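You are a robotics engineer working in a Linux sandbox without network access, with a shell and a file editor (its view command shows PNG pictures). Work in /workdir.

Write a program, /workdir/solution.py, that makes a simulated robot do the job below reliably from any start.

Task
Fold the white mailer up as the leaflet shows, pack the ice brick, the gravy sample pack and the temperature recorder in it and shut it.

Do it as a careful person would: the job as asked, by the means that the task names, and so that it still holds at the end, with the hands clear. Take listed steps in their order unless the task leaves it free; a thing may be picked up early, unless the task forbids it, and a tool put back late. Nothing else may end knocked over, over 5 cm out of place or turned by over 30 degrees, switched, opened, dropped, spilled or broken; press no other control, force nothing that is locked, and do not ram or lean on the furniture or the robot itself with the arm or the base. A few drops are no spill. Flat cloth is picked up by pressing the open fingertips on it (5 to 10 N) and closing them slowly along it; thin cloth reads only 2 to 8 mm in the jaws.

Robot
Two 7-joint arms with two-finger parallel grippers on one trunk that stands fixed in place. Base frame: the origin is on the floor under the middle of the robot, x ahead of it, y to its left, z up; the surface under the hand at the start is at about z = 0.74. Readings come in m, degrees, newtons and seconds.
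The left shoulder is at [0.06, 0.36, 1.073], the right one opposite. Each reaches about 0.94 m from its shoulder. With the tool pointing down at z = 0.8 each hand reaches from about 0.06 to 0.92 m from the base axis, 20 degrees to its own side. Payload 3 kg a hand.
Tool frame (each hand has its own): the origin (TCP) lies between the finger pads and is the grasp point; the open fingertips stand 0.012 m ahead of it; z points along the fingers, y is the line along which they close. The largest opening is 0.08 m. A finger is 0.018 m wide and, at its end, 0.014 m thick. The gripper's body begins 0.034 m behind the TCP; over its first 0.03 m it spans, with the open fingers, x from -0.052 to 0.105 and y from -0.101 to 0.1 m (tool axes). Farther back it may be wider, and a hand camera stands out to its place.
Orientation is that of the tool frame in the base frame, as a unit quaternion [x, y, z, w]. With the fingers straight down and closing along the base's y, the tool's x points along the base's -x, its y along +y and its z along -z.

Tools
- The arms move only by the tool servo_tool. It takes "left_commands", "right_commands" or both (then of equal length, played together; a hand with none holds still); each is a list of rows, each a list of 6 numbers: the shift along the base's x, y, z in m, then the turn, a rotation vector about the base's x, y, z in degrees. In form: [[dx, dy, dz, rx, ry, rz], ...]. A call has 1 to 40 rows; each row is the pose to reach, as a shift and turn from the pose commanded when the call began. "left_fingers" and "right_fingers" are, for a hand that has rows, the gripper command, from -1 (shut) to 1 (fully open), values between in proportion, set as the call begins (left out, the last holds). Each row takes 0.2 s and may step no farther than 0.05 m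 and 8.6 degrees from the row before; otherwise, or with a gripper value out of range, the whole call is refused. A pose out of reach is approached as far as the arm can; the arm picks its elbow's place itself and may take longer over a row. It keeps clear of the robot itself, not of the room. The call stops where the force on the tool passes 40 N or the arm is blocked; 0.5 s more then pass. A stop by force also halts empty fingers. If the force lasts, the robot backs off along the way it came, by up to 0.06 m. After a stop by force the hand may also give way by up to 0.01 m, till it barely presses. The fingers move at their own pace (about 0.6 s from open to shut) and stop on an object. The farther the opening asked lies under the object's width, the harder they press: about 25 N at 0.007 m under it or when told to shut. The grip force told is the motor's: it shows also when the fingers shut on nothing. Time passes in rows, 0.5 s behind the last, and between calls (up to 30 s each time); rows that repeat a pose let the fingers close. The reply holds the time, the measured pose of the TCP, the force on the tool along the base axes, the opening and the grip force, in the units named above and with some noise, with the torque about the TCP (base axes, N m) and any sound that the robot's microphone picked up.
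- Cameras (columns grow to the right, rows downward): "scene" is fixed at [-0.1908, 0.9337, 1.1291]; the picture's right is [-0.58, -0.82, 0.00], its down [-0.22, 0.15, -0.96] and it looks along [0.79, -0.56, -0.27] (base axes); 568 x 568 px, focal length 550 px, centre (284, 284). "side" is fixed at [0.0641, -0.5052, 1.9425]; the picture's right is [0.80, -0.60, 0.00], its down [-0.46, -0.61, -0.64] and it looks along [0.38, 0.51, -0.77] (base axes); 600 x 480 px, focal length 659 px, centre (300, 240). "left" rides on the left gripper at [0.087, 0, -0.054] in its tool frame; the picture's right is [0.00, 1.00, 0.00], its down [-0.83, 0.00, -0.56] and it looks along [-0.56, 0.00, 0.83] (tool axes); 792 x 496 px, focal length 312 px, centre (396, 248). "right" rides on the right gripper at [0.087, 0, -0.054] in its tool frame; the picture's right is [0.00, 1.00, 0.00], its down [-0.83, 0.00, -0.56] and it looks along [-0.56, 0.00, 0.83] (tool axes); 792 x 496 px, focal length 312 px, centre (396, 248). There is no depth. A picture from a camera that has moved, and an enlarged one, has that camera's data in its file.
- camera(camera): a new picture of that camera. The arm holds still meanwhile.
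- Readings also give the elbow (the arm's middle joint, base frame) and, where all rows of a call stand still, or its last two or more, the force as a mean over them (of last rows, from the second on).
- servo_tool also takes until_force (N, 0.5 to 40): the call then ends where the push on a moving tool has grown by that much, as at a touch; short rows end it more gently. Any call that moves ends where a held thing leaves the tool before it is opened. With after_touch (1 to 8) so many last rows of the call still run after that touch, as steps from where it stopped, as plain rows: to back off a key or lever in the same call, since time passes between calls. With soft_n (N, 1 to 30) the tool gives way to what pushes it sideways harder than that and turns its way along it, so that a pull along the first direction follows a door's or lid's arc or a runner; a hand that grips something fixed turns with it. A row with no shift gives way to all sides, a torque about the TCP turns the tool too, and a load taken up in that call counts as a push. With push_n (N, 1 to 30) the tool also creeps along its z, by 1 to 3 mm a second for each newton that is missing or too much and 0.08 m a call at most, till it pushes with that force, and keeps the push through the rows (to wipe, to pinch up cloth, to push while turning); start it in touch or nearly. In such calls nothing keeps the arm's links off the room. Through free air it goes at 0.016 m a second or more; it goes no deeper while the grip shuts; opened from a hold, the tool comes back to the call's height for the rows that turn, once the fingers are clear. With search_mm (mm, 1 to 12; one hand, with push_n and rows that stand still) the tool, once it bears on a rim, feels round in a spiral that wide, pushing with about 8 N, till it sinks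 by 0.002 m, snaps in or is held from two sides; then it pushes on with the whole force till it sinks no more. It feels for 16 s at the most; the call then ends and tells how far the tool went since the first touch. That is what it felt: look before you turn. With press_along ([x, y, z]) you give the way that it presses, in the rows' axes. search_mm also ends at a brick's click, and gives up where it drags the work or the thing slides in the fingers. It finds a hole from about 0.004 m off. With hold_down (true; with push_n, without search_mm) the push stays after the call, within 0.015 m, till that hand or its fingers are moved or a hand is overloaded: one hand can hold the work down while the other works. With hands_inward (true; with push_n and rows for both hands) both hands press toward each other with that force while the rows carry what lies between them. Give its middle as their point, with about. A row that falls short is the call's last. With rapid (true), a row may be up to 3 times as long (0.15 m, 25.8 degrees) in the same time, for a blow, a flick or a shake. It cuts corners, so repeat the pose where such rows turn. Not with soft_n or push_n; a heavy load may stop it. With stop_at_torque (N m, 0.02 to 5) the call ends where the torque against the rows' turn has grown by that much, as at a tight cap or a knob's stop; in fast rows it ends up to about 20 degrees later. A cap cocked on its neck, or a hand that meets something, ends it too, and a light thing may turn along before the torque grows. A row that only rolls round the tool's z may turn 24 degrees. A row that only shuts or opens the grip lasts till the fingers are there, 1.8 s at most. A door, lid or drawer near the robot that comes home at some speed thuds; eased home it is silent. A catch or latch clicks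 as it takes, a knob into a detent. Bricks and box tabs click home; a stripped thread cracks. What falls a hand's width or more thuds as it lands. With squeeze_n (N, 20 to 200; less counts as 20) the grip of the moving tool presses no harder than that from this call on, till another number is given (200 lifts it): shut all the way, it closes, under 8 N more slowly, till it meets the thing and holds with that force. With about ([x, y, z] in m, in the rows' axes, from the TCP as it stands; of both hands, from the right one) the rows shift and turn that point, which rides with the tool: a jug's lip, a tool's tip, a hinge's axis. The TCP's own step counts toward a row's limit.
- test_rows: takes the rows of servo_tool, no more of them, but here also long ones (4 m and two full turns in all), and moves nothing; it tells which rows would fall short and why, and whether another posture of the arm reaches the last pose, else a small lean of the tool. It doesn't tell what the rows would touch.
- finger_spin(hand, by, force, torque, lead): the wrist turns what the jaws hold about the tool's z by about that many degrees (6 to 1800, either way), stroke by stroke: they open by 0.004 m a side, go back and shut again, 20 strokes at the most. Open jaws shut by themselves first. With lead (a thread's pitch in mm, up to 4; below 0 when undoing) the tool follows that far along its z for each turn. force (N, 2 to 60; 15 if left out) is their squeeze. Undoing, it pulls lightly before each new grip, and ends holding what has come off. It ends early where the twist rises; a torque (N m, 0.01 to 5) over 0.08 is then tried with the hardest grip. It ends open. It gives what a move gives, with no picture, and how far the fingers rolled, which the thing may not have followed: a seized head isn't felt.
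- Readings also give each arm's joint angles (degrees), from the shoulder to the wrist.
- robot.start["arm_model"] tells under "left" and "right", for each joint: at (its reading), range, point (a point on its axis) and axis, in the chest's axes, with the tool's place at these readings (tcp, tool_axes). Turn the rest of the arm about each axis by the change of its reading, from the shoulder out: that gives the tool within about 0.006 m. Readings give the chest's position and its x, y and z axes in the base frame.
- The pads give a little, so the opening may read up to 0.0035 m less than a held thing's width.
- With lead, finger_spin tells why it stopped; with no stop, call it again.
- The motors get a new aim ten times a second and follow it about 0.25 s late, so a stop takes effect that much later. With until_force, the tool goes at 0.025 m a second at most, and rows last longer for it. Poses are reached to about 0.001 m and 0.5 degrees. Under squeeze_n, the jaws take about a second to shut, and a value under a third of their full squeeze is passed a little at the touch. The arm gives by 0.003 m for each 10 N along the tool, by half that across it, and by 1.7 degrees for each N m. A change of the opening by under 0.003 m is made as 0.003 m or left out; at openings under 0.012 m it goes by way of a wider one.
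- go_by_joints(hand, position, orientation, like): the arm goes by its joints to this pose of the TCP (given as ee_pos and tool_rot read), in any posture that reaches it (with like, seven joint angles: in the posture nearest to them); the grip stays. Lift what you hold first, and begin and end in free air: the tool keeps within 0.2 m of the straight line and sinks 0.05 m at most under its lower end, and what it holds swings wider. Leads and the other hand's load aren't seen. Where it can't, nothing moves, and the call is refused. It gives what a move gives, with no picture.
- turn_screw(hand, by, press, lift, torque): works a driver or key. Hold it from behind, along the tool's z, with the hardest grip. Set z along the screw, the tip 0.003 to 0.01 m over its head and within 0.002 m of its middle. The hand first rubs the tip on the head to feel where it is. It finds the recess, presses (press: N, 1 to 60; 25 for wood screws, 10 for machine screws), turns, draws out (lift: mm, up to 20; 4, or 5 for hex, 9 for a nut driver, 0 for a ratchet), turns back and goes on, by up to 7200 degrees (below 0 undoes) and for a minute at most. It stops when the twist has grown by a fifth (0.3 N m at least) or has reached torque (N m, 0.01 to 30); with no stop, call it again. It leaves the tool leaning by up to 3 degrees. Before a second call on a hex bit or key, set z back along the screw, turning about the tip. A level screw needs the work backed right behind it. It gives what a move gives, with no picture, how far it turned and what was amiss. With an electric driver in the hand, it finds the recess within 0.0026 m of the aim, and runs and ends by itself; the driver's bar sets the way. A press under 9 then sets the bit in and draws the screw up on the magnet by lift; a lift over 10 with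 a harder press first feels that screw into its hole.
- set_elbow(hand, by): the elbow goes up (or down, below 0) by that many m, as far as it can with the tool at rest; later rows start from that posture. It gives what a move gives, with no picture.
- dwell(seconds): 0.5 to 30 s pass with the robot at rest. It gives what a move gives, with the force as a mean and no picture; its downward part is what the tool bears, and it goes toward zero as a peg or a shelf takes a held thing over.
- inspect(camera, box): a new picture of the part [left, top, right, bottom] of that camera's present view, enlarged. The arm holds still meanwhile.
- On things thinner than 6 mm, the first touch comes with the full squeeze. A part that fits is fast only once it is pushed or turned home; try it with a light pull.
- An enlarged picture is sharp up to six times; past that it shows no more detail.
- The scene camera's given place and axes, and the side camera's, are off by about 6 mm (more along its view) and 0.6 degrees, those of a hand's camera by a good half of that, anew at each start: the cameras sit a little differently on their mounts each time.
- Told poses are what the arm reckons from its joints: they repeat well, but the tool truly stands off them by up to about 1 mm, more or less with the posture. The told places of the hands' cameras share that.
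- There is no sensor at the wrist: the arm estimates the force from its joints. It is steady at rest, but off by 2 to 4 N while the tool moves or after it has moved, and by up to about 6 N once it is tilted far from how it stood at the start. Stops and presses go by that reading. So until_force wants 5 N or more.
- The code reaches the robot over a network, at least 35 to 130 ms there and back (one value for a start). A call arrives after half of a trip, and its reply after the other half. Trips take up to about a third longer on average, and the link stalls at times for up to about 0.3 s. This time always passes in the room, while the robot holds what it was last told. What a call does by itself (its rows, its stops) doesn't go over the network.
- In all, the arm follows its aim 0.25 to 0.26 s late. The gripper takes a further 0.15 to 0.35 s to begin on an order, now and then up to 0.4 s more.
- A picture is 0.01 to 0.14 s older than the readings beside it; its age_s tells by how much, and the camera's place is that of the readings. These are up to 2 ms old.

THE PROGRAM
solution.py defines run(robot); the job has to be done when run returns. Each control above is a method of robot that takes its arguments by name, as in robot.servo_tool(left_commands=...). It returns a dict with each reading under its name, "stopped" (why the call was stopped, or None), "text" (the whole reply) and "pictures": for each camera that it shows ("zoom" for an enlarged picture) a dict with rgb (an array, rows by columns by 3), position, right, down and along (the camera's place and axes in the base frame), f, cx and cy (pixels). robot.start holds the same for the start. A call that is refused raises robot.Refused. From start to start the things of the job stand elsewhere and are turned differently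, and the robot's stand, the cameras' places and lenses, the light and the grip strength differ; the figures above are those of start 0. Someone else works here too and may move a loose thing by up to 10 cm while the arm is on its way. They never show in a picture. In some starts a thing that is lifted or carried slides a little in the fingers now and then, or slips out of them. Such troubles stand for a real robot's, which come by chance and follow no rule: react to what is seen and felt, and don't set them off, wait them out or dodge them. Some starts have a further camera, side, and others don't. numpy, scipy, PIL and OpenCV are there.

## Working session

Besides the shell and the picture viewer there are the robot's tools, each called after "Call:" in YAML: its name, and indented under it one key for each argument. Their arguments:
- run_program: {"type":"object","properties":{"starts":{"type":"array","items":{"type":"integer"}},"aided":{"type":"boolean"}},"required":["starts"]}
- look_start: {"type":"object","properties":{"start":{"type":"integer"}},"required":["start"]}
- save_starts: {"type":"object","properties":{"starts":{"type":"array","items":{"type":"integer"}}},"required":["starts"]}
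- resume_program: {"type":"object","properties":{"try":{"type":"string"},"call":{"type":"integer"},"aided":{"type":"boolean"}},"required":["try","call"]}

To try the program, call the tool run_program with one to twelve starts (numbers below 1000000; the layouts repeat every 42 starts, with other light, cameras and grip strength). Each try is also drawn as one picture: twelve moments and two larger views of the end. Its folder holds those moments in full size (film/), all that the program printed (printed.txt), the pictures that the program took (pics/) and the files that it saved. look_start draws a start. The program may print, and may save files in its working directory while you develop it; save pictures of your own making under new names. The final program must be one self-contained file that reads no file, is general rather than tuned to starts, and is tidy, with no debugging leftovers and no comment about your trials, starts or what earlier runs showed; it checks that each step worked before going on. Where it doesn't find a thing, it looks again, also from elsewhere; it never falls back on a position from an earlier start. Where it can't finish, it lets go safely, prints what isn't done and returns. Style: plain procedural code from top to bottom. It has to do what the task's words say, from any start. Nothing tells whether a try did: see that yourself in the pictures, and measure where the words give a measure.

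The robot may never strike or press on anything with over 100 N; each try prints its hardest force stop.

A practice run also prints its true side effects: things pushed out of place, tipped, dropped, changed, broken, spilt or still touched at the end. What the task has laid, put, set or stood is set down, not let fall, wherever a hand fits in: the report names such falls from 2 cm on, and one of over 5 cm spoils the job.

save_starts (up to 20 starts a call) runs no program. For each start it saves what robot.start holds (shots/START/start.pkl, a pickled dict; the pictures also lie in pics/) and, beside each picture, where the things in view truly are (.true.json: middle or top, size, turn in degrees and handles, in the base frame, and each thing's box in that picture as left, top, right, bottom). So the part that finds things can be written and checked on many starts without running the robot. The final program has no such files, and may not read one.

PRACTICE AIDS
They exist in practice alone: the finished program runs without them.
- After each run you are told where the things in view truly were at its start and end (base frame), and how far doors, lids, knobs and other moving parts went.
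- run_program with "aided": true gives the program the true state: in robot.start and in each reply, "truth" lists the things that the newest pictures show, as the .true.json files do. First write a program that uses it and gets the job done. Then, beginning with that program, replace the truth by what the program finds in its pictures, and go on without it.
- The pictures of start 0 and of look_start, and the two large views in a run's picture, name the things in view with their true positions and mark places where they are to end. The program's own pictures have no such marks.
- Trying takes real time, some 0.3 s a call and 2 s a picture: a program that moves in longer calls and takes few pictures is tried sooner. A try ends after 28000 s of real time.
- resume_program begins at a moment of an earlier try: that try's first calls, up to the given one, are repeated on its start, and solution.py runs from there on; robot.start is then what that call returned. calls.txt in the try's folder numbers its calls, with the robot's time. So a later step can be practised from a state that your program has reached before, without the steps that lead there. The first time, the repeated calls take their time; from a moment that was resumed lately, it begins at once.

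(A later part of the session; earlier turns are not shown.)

```bash
cd /workdir && wc -l dev/sol.py && grep -n "^def " dev/sol.py | head -150
```

```text
1616 dev/sol.py
20:def V(*values):
73:def blank_panels():
103:def blank_map():
114:def panel_at(xy):
119:def blank_rim():
137:def unit(angle):
141:def turned(xy, angle):
146:def wrap(angle, middle=0.0):
150:def panel_frames(place, folds):
162:def rim_points(place, folds):
168:def expect(**folds):
175:def bind(folds):
183:def rotation(q):
187:def as_pose(position, orientation, near_yaw):
196:def offset(x, y, z=0.0):
201:def spot(x, y, z):
205:def in_mailer(point):
209:def pose(hand, x, y, z, camera, lean=0.0, toward=0.0, at=(0, 0, 0)):
219:def level(hand, toward, lean, x=0.0, y=0.0, z=0.0):
224:def touching(q, panel, x, y, folds, gap=0.0, off=0.0):
234:def swung(q, centre, turn):
242:def measured(hand):
247:def opening(hand):
251:def force(hand):
255:def note(reply):
260:def dwell(seconds):
264:def rows_for(hand, poses):
270:def in_steps(ways, step, turn):
281:def move(ways, gaps=None, step=40.0, turn=8.0, rest=0, **options):
310:def go(hand, way, gap=None, **options):
314:def jaws(hand, gap):
318:def raised(q, height):
322:def travel(hand, q, gap=None, height=150.0, **options):
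330:def visit(hand, q, gap=None):
342:def go_by_joints(hand, q, like):
352:def elbow_error(hand):
356:def mind_posture(hand):
371:def go_home(hand):
380:def can_reach(hand, poses):
385:def press(hand, x, y, camera, lean, toward, newtons, preload=0.0, height=150.0):
408:def unpress(hand):
418:def withdraw():
444:def camera_frame(view):
450:def project(view, points):
456:def rays(view, pixels):
460:def on_level(view, pixels, height):
466:def sample(image, pixels, outside=np.nan):
470:def table_grid(xs, ys):
474:def robot_mask(view):
497:def take_picture(hand):
518:def edge_pixels(view, place, folds):
530:def first_hits(view, pixels, place, folds):
541:def visible_edges(view, place, folds):
553:def edge_strengths(view, place, folds):
561:def search_places(view, place, folds, reach, swing, step):
582:def likely_places(view, reach, swing):
588:def search_fold(view, place, folds, name):
596:def match_edges(view, place, folds, reach):
609:def edge_errors(view, place, folds, matches):
614:def refine(view, place, folds, names):
628:def agreement(view, place, folds):
633:def fit_mailer(view, reach=130, swing=35):
654:def above(hand):
661:def beside(hand):
666:def look(hand, lookout=None):
684:def check_unmoved(hand):
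692:def calibrate(views):
709:def item_colours(view, name):
724:def fit_outline(view, pixels, size):
740:def fit_item(view, name):
764:def find_item(name, first=None):
776:def measure_table(view):
790:def survey():
815:def item_corners(name, item):
819:def grasp_pose(name):
830:def check_held(name):
836:def pick(name):
856:def set_down():
870:def work_edge():
876:def in_the_way(name, edge):
880:def move_aside(name, edge):
896:def clear_table():
908:def pack(name):
941:def is_packed(name):
952:def front_grip(hand, fold=88.0, flip=0.0, lift=0.7, push=0.0):
960:def update_grip(hand):
966:def pinches_card(hand):
970:def pinch_front(hand):
1003:def release_front(*hands):
1017:def off_leaflet(place, more=()):
1023:def push_place():
1027:def side_place(hand):
1033:def route(start, goal):
1038:def carry(hand, goal):
1051:def hold_front(hand, goal):
1070:def hold_side(hand):
1087:def release_side(hand):
1097:def front_edge(hand, fold, depth, lean, over, y=0.0, radial=True):
1106:def front_face(hand, fold, lean, y):
1111:def push_nearer():
1124:def front_plans():
1132:def feasible(worker, most, x, camera, holder_lean):
1137:def raise_front():
1152:def curl_front(hand):
1174:def lift_front(worker, most, x, camera, holder_lean):
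1213:def front_is_up():
1218:def crease_back():
1244:def back_is_creased():
1249:def fold_back():
1279:def back_is_up():
1286:def swing_ear(hand, wall):
1301:def fold_ears(hand):
1317:def ears_are_in(hand):
1322:def raise_side(hand):
1351:def side_is_up(hand):
1356:def nudge_back(hand):
1369:def roll_side(hand):
1410:def side_is_locked(hand):
1415:def stand_tray(y=PACK_PLACE[1]):
1423:def settle_contents():
1439:def fold_tuck():
1465:def tuck_is_folded():
1470:def fold_wing(hand):
1495:def wing_is_folded(hand):
1500:def shut_lid():
1549:def stray_card(view):
1559:def lid_is_shut():
1566:def achieve(act, check, *arguments):
1579:def begin(robot):
1588:def job_steps():
1606:def run(robot):
```

```bash
cd /workdir && cat runs/093_start34/printed.txt; echo ----; cat runs/093_start41/printed.txt; ls runs/093_start34; cat /tmp/fm.py
```

```text
Setback: the right hand cannot get there
Setback: the right hand cannot get there
Setback: the left hand cannot get there
Setback: the right hand cannot get there
Setback: the right hand cannot get there
Stopped: five attempts failed. Not done: the front wall, the back crease, the back wall, the right ears, the left ears, the left outer wall, the right outer wall, the right inner wall, the left inner wall, standing the tray for packing, packing the ice brick, packing the gravy sample pack, packing the temperature recorder, settling the contents, the tuck flap, the right wing, the left wing, shutting the lid.
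----
Setback: the right hand cannot get there
Setback: the right hand cannot get there
Setback: the left hand cannot get there
Setback: the right hand cannot get there
Setback: the right hand cannot get there
Stopped: five attempts failed. Not done: the front wall, the back crease, the back wall, the right ears, the left ears, the left outer wall, the right outer wall, the right inner wall, the left inner wall, standing the tray for packing, packing the ice brick, packing the gravy sample pack, packing the temperature recorder, settling the contents, the tuck flap, the right wing, the left wing, shutting the lid.
calls.txt
film
film.png
pics
printed.txt
solution.py
import sys; sys.path.insert(0,'/workdir/dev')
import dry2, sol, numpy as np, io, contextlib
from multiprocessing import Pool
def job(p):
    used=[]; lf=sol.lift_front
    def spy(*a): used.append(a); return lf(*a)
    sol.lift_front=spy
    sol.clear_table=lambda:True
    with contextlib.redirect_stdout(io.StringIO()):
        o=dry2.one(0,2,place=p)
    L=[l[:150] for l in o.split('\n')[1:] if l.strip() and 'leaflet' not in l]
    return f'{p} {[(u[0][0],)+u[1:] for u in used]}'+''.join('\n    '+l for l in L[:2])
if __name__=='__main__':
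    P=eval(sys.argv[1])
    for o in Pool(2,maxtasksperchild=1).imap(job,P): print(o,flush=True)
```

```bash
cd /workdir && sed -n 1,440p dev/sol.py
```

```text
"""Folds the white mailer, packs the ice brick, the gravy sample and the recorder in it and shuts it.

Lengths are in mm and angles in degrees. The mailer's frame has its origin on the table under the middle of
its floor, X toward the lid and Y to the left; its place is [x, y, turn] in the base frame. A hand's pose is
[x, y, z, yaw, tilt about x, tilt about y] in the base frame. Card springs back by about 40 %, so each
crease is folded well past the angle that it is to keep and held there for a while.
"""
import re
from contextlib import suppress
from itertools import islice
from types import SimpleNamespace

import cv2
import numpy as np
from scipy.ndimage import map_coordinates
from scipy.optimize import least_squares
from scipy.spatial.transform import Rotation


def V(*values):
    return np.array(values, float)


LEFT, RIGHT = HANDS = ('left', 'right')
SIGN = {LEFT: 1, RIGHT: -1}
OTHER = {LEFT: RIGHT, RIGHT: LEFT}
SHOULDER = {LEFT: V(60, 360), RIGHT: V(60, -360)}
DOWN = Rotation.from_quat([0, 1, 0, 0])
TABLE = 740.0
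TIP = 12.6                  # from the TCP to the fingertips
HOME = {hand: V(470, 420 * k, TABLE + 300, -90 * k, 0, 0) for hand, k in SIGN.items()}
HOME_JOINTS = V(-22, -22, 14, 146, 6, 55, -103)
ELBOW_OUT = 20.0            # angle of the upper arm's roll joint
OVERVIEWS = [V(x, y, TABLE + z, yaw, 0, 0) for x, y, z, yaw in
             ((420, -120, 400, 0), (470, -260, 380, 20), (560, -60, 380, 0), (350, -160, 330, 0))]

HALF_CARD = 1.5
HALF_FLOOR = 58.9           # from the middle of the floor to the creases of the front and the back wall
SIDE_CREASE = 98.3
WALL = 69.0                 # height of the walls
LID = 114.8
FRONT_GRIP = 70.0           # how far from its middle a hand pinches the front wall

# Where the arms reach the mailer well for each part of the work.
CREASE_PLACE = V(520, 160, -50)
PUSH_PLACE = V(525, 140, -65)
SIDE_PLACE = {RIGHT: V(530, 135, 0), LEFT: V(545, 30, 0)}
PACK_PLACE = V(545, 80, 0)

# Each item's size, and its place in the mailer: X, Y and the height that it lies on.
ICE, GRAVY, RECORDER = 'ice brick', 'gravy sample pack', 'temperature recorder'
SIZE = {ICE: V(104, 52, 17), GRAVY: V(85, 52, 17), RECORDER: V(72, 36, 16)}
BERTH = {ICE: V(4, 28, 3), GRAVY: V(3, -28, 3), RECORDER: V(3, 0, 20)}
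OFF_CENTRE = 8.0            # an item is gripped this far toward its front end, which keeps the hand off the lid

S = SimpleNamespace()       # what the program knows of the robot and the work


class Setback(Exception):
    """A step went wrong and may be tried again."""


class OutOfReach(Setback):
    """A hand did not get where it was sent."""


class Failure(Exception):
    """The job cannot be finished."""


# ---------------------------------------------------------------- the blank

def blank_panels():
    """For each panel: its parent, a point on its crease, the crease's axis, its range and its flat outline."""
    def box(x0, x1, y0, y1):
        return [(x0, y0), (x1, y0), (x1, y1), (x0, y1)]

    ear = [(62, 95), (126, 95), (124, 125), (110, 150), (66, 150), (62, 146)]
    wing = [(131, 87), (236, 87), (216, 147), (178, 147), (155, 129), (141, 114), (133, 100)]
    tuck = [(242.7, -83.5), (288, -83.5), (300, -78), (305, -66), (305, 66), (300, 78), (288, 83.5), (242.7, 83.5)]
    panels = {
        'floor': (None, None, None, None, box(-58.9, 58.9, -98.3, 98.3)),
        'front': ('floor', (-58.9, 0), (0, 1), (0, 105), box(-127.7, -58.9, -95, 95)),
        'back': ('floor', (58.9, 0), (0, -1), (0, 110), box(58.9, 127.9, -95, 95)),
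        'lid': ('back', (127.9, 0), (0, -1), (-5, 95), box(127.9, 242.7, -87, 87)),
        'tuck': ('lid', (242.7, 0), (0, -1), (0, 110), tuck)}
    for side, k in SIGN.items():
        for name, parent, y, limits, outline in (
                ('outer', 'floor', 98.3, (0, 90), box(-60.5, 60.5, 98.3, 167.3)),
                ('top', f'{side} outer', 167.3, (0, 95), box(-56.5, 56.5, 167.3, 173.8)),
                ('inner', f'{side} top', 173.8, (0, 95), [(-56.5, 173.8), (56.5, 173.8), (54, 242), (-54, 242)]),
                ('back ear', 'back', 95, (-50, 120), ear),
                ('front ear', 'front', 95, (-20, 120), [(-x, y) for x, y in ear[::-1]]),
                ('wing', 'lid', 87, (0, 125), wing)):
            panels[f'{side} {name}'] = (parent, (0, y * k), (k, 0), limits, [(x, y * k) for x, y in outline[::k]])
    return panels


PANELS = blank_panels()
INDEX = {name: i for i, name in enumerate(PANELS)}


def blank_map():
    """The flat blank as a picture of panel numbers, two pixels to the mm."""
    flat = np.full((1300, 1300), -1, np.int32)
    for name, (*_, outline) in PANELS.items():
        cv2.fillPoly(flat, [np.round(2 * np.array(outline) + 650).astype(np.int32)], INDEX[name])
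    return flat


FLAT = blank_map()


def panel_at(xy):
    column, row = np.moveaxis(np.clip(np.round(2 * xy + 650), 0, 1299).astype(int), -1, 0)
    return FLAT[row, column]


def blank_rim():
    """Points along the edges of all panels: the panel, the point, the way along the edge, and whether it is cut."""
    rows = []
    for name, (*_, outline) in PANELS.items():
        corners = np.array(outline, float)
        for a, b in zip(corners, np.roll(corners, -1, 0)):
            length = np.linalg.norm(b - a)
            count = max(1, round(length / 6))
            rows += [(INDEX[name], *(a + (b - a) * (i + 0.5) / count), *((b - a) / length)) for i in range(count)]
    rows = np.array(rows)
    outward = rows[:, [4, 3]] * [1, -1]
    return SimpleNamespace(panel=rows[:, 0].astype(int), point=rows[:, 1:3], along=rows[:, 3:5], outward=outward,
                           cut=panel_at(rows[:, 1:3] + 0.9 * outward) < 0)


RIM = blank_rim()


def unit(angle):
    return V(np.cos(np.radians(angle)), np.sin(np.radians(angle)))


def turned(xy, angle):
    c, s = unit(angle)
    return np.asarray(xy, float) @ [[c, s], [-s, c]]


def wrap(angle, middle=0.0):
    return (angle - middle + 180) % 360 - 180 + middle


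def panel_frames(place, folds):
    """The rotations and origins that take each panel from the flat blank to the base frame."""
    turns = Rotation.from_rotvec([(0, 0, place[2])] + [V(*PANELS[n][2], 0) * folds[n] for n in list(PANELS)[1:]],
                                 degrees=True).as_matrix()
    axes, origins = [turns[0]], [V(place[0], place[1], TABLE + HALF_CARD)]
    for turn, (parent, point, *_) in zip(turns[1:], list(PANELS.values())[1:]):
        crease, i = V(*point, 0), INDEX[parent]
        axes.append(axes[i] @ turn)
        origins.append(origins[i] + axes[i] @ (crease - turn @ crease))
    return np.array(axes), np.array(origins)


def rim_points(place, folds):
    """The rim's points in the base frame, with the axes of their panels."""
    axes, origins = (a[RIM.panel] for a in panel_frames(place, folds))
    return origins + np.einsum('nij,nj->ni', axes[:, :, :2], RIM.point), axes


def expect(**folds):
    """Notes the angles that these creases should now have; the next look measures them."""
    for name, angle in folds.items():
        S.folds[name] = angle
        S.unsure.add(name)


def bind(folds):
    """Notes the angles of creases that the mailer's other panels now hold fast."""
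    S.folds.update(folds)
    S.bound.update(folds)


# ---------------------------------------------------------------- poses

def rotation(q):
    return Rotation.from_rotvec([q[4], q[5], 0], degrees=True) * Rotation.from_euler('z', q[3], degrees=True) * DOWN


def as_pose(position, orientation, near_yaw):
    turn = orientation * DOWN.inv()
    up = turn.apply([0, 0, 1])
    sine = np.hypot(up[0], up[1])
    tilt = V(-up[1], up[0], 0) / max(sine, 1e-9) * np.degrees(np.arctan2(sine, up[2]))
    yaw = (Rotation.from_rotvec(tilt, degrees=True).inv() * turn).as_rotvec(degrees=True)[2]
    return V(*position, wrap(yaw, near_yaw), *tilt[:2])


def offset(x, y, z=0.0):
    """A shift along the mailer's axes, to be added to a pose."""
    return V(*turned((x, y), S.place[2]), z, 0, 0, 0)


def spot(x, y, z):
    return V(*S.place[:2], TABLE) + offset(x, y, z)[:3]


def in_mailer(point):
    return turned(point[:2] - S.place[:2], -S.place[2])


def pose(hand, x, y, z, camera, lean=0.0, toward=0.0, at=(0, 0, 0)):
    """The pose that has the tool's point `at` on (x, y, z) of the mailer's frame.

    Upright, the hand has its camera toward the direction `camera`; then its wrist leans to the direction `toward`.
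    """
    q = V(*spot(x, y, z), wrap(S.place[2] + camera + 180, -60 * SIGN[hand]), *(lean * unit(S.place[2] + toward + 90)))
    q[:3] -= rotation(q).apply(at)
    return q


def level(hand, toward, lean, x=0.0, y=0.0, z=0.0):
    """A nearly level hand with its camera on top, its wrist toward a direction and its fingertips on (x, y, z)."""
    return pose(hand, x, y, z, toward + 180, lean, toward, (0, 0, TIP))


def touching(q, panel, x, y, folds, gap=0.0, off=0.0):
    """Pose q, shifted till its fingertips touch the outer face of a panel at the point (x, y) of the flat blank."""
    axes, origin = (a[INDEX[panel]] for a in panel_frames(S.place, {**S.folds, **folds}))
    normal = -axes[:, 2]
    corners = rotation(q).apply([(a, b * (gap / 2 + 14), TIP) for a in (-9, 9) for b in (-1, 1)])
    middle = corners.mean(0)
    stand_off = HALF_CARD + off - ((corners - middle) @ normal).min()
    return V(*(origin + axes @ V(x, y, 0) - middle + normal * stand_off), *q[3:])


def swung(q, centre, turn):
    """Pose q, turned about a point by a rotation vector given in the mailer's axes."""
    turn = Rotation.from_rotvec(offset(*turn)[:3], degrees=True)
    return as_pose(centre + turn.apply(q[:3] - centre), turn * rotation(q), q[3])


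# ---------------------------------------------------------------- moving

def measured(hand):
    return as_pose(1000 * np.array(S.reply[f'{hand}_ee_pos']), Rotation.from_quat(S.reply[f'{hand}_tool_rot']),
                   S.pose[hand][3])


def opening(hand):
    return 1000 * S.reply[f'{hand}_finger_gap']


def force(hand):
    return np.array(S.reply[f'{hand}_contact_force'], float)


def note(reply):
    S.reply = reply
    S.clicks += sum(line.count('click') for line in reply['text'].split('\n') if line.startswith('heard'))


def dwell(seconds):
    note(S.robot.dwell(seconds=seconds))


def rows_for(hand, poses):
    start = S.pose[hand]
    back = rotation(start).inv()
    return [[float(v) for v in (*((q - start)[:3] / 1000), *(rotation(q) * back).as_rotvec(degrees=True))] for q in poses]


def in_steps(ways, step, turn):
    """Splits the hands' ways, which are played together, into steps of at most that length and turn."""
    steps = {hand: [S.pose[hand]] for hand in ways}
    for i in range(max(map(len, ways.values()))):
        legs = {hand: (steps[hand][-1], way[min(i, len(way) - 1)]) for hand, way in ways.items()}
        count = max(max(np.linalg.norm((b - a)[:3]) / step, np.linalg.norm((b - a)[3:]) / turn) for a, b in legs.values())
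        for hand, (a, b) in legs.items():
            steps[hand] += list(np.linspace(a, b, max(1, int(np.ceil(count - 1e-6))) + 1)[1:])
    return {hand: poses[1:] for hand, poses in steps.items()}


def move(ways, gaps=None, step=40.0, turn=8.0, rest=0, **options):
    """Takes the hands through their lists of poses. Returns False where a touch that was asked for ended the move."""
    steps = {hand: poses + poses[-1:] * rest for hand, poses in in_steps(ways, step, turn).items()}
    fingers = {f'{hand}_fingers': gap / 40 - 1 for hand, gap in (gaps or {}).items() if gap is not None}
    while any(steps.values()):
        rows = {f'{hand}_commands': rows_for(hand, poses[:40]) for hand, poses in steps.items()}
        note(S.robot.servo_tool(**rows, **fingers, **options))
        stopped = S.reply['stopped']
        if stopped:
            for hand in HANDS if 'limit' in stopped else steps:
                S.pose[hand] = measured(hand)
            if 'held thing' in stopped and not S.job[LEFT if 'left hand' in stopped else RIGHT]:
                row = int(re.search(r'row (\d+)', stopped)[1])
                steps = in_steps({hand: poses[row - 1:] for hand, poses in steps.items()}, step, turn)
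                continue
            if 'until_force' in options and 'limit' not in stopped:
                return False
            raise Setback(stopped)
        for hand, poses in steps.items():
            S.pose[hand], steps[hand] = poses[:40][-1], poses[40:]
        for hand in steps:
            if f'{hand} hand out of reach' in S.reply['text']:
                miss, S.pose[hand] = measured(hand) - S.pose[hand], measured(hand)
                if np.linalg.norm(miss[:3]) > 6 or np.linalg.norm(miss[3:]) > 5:
                    raise OutOfReach(f'the {hand} hand cannot get there')
                steps = in_steps(steps, step, turn) if steps[hand] else steps
    return True


def go(hand, way, gap=None, **options):
    return move({hand: np.atleast_2d(way)}, {hand: gap}, **options)


def jaws(hand, gap):
    go(hand, S.pose[hand], gap, rest=4)


def raised(q, height):
    return V(q[0], q[1], max(q[2], TABLE + height), *q[3:])


def travel(hand, q, gap=None, height=150.0, **options):
    """Goes up to a safe height, across, and down onto q, the last part slowly."""
    height = max(height, S.pose[hand][2] - TABLE, q[2] - TABLE)
    near = raised(q, min(height, q[2] - TABLE + 25))
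    way = [raised(S.pose[hand], height), raised(q, height)] + [near + (q - near) * t for t in (0, 0.4, 0.7, 0.9, 1)]
    go(hand, way, gap, **options)


def visit(hand, q, gap=None):
    """Rises, drawing in a stretched arm, then goes straight to a pose in free air."""
    if np.abs(q - S.pose[hand]).max() > 0.1 or (gap is not None and abs(gap - opening(hand)) > 3):
        up = raised(S.pose[hand], q[2] - TABLE)
        wrist = up[:2] - rotation(up).apply([0, 0, 210])[:2] - SHOULDER[hand]
        up[:2] -= wrist * max(0, 1 - 730 / np.linalg.norm(wrist))
        try:
            go(hand, [up, q], gap, rest=1)
        except OutOfReach:
            go(hand, q, gap, rest=1)


def go_by_joints(hand, q, like):
    try:
        note(S.robot.go_by_joints(hand=hand, position=(q[:3] / 1000).tolist(), orientation=rotation(q).as_quat().tolist(),
                                  like=like.tolist()))
    except S.robot.Refused:
        return False
    S.pose[hand] = q
    return True


def elbow_error(hand):
    return ELBOW_OUT - S.reply[f'{hand}_joint angles'][2]


def mind_posture(hand):
    """With the tool in free air, swings the elbow to a little outside the arm's plane, which leaves the other arm room."""
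    for _ in range(4):
        like, error = np.array(S.reply[f'{hand}_joint angles'], float), elbow_error(hand)
        if abs(error) < 8:
            break
        if abs(error) > 75:
            like[1] *= np.cos(np.radians(like[2]))
        else:
            error = np.clip(error, -30, 30)
        like[[0, 2]] += -error, error
        if not go_by_joints(hand, S.pose[hand], like):
            break


def go_home(hand):
    try:
        visit(hand, HOME[hand])
    except OutOfReach:
        if not go_by_joints(hand, HOME[hand], HOME_JOINTS):
            raise
    mind_posture(hand)


def can_reach(hand, poses):
    way = [raised(poses[0], 200), *poses]
    return 'fall short' not in S.robot.test_rows(**{f'{hand}_commands': rows_for(hand, way)})['text']


def press(hand, x, y, camera, lean, toward, newtons, preload=0.0, height=150.0):
    """Holds the card down at (x, y) with the open fingertips, pushing it toward the front by the preload only."""
    def standing(z):
        q = pose(hand, x, y, z, camera, lean, toward)
        corners = rotation(q).apply([(a, b, TIP) for a in (-9, 9) for b in (-54, 54)])
        q[:3] -= corners[corners[:, 2] < corners[:, 2].min() + 0.05].mean(0)
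        return q

    travel(hand, standing(11), 80, height, rest=2)
    idle = force(hand)
    S.job[hand] = 'press'
    go(hand, standing(1.5), step=2)
    # A pressing arm also pushes away from its shoulder: slant the press against that, then trim what is left.
    outward = S.pose[hand][:2] - SHOULDER[hand]
    wanted = preload * unit(S.place[2] + 180)
    slant = (wanted - 0.25 * newtons * outward / np.linalg.norm(outward)) / 26
    go(hand, S.pose[hand], rest=7, push_n=newtons, press_along=[*map(float, slant), -1])
    trim = (wanted + (force(hand) - idle)[:2]) / 3
    go(hand, S.pose[hand] + V(*trim, 0, 0, 0, 0), step=0.7, rest=4, push_n=newtons, hold_down=True, press_along=[0, 0, -1])
    S.pose[hand] = measured(hand)
    S.easing = [V(*-wanted / 3, 1), V(*-(slant * 26 / 3 + trim), 10), V(*-(slant * 26 / 3 + trim), 30)]


def unpress(hand):
    """Eases the push and lifts the hand. The card may jerk as it comes free, which stops the arm but does no harm."""
    S.job[hand] = None
    try:
        go(hand, [S.pose[hand] + V(*shift, 0, 0, 0) for shift in S.easing], step=5, rest=2)
        S.pose[hand] = measured(hand)
    except Setback:
        go(hand, S.pose[hand] + offset(0, 0, 20), step=5, rest=2)


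def withdraw():
    """Lets go of everything, backs both hands away along their fingers and takes them home."""
    for hand in sorted(HANDS, key=lambda h: S.job[h] is not None):
        for _ in range(3):
            try:
                if S.job[hand] in SIZE:
                    set_down()
                elif S.job[hand] == 'press':
                    unpress(hand)
                elif S.job[hand] == 'front':
                    release_front(hand)
                elif S.job[hand] == 'side':
                    release_side(hand)
                else:
                    jaws(hand, 40 if 1.5 < opening(hand) < 40 else None)
                    back = rotation(S.pose[hand]).apply([0, 0, -1]) * np.clip(TABLE + 290 - S.pose[hand][2], 0, 90)
                    with suppress(OutOfReach):
                        go(hand, S.pose[hand] + V(*back, 0, 0, 0), step=15)
                go_home(hand)
                break
            except Setback:
                S.job[hand] = None
```

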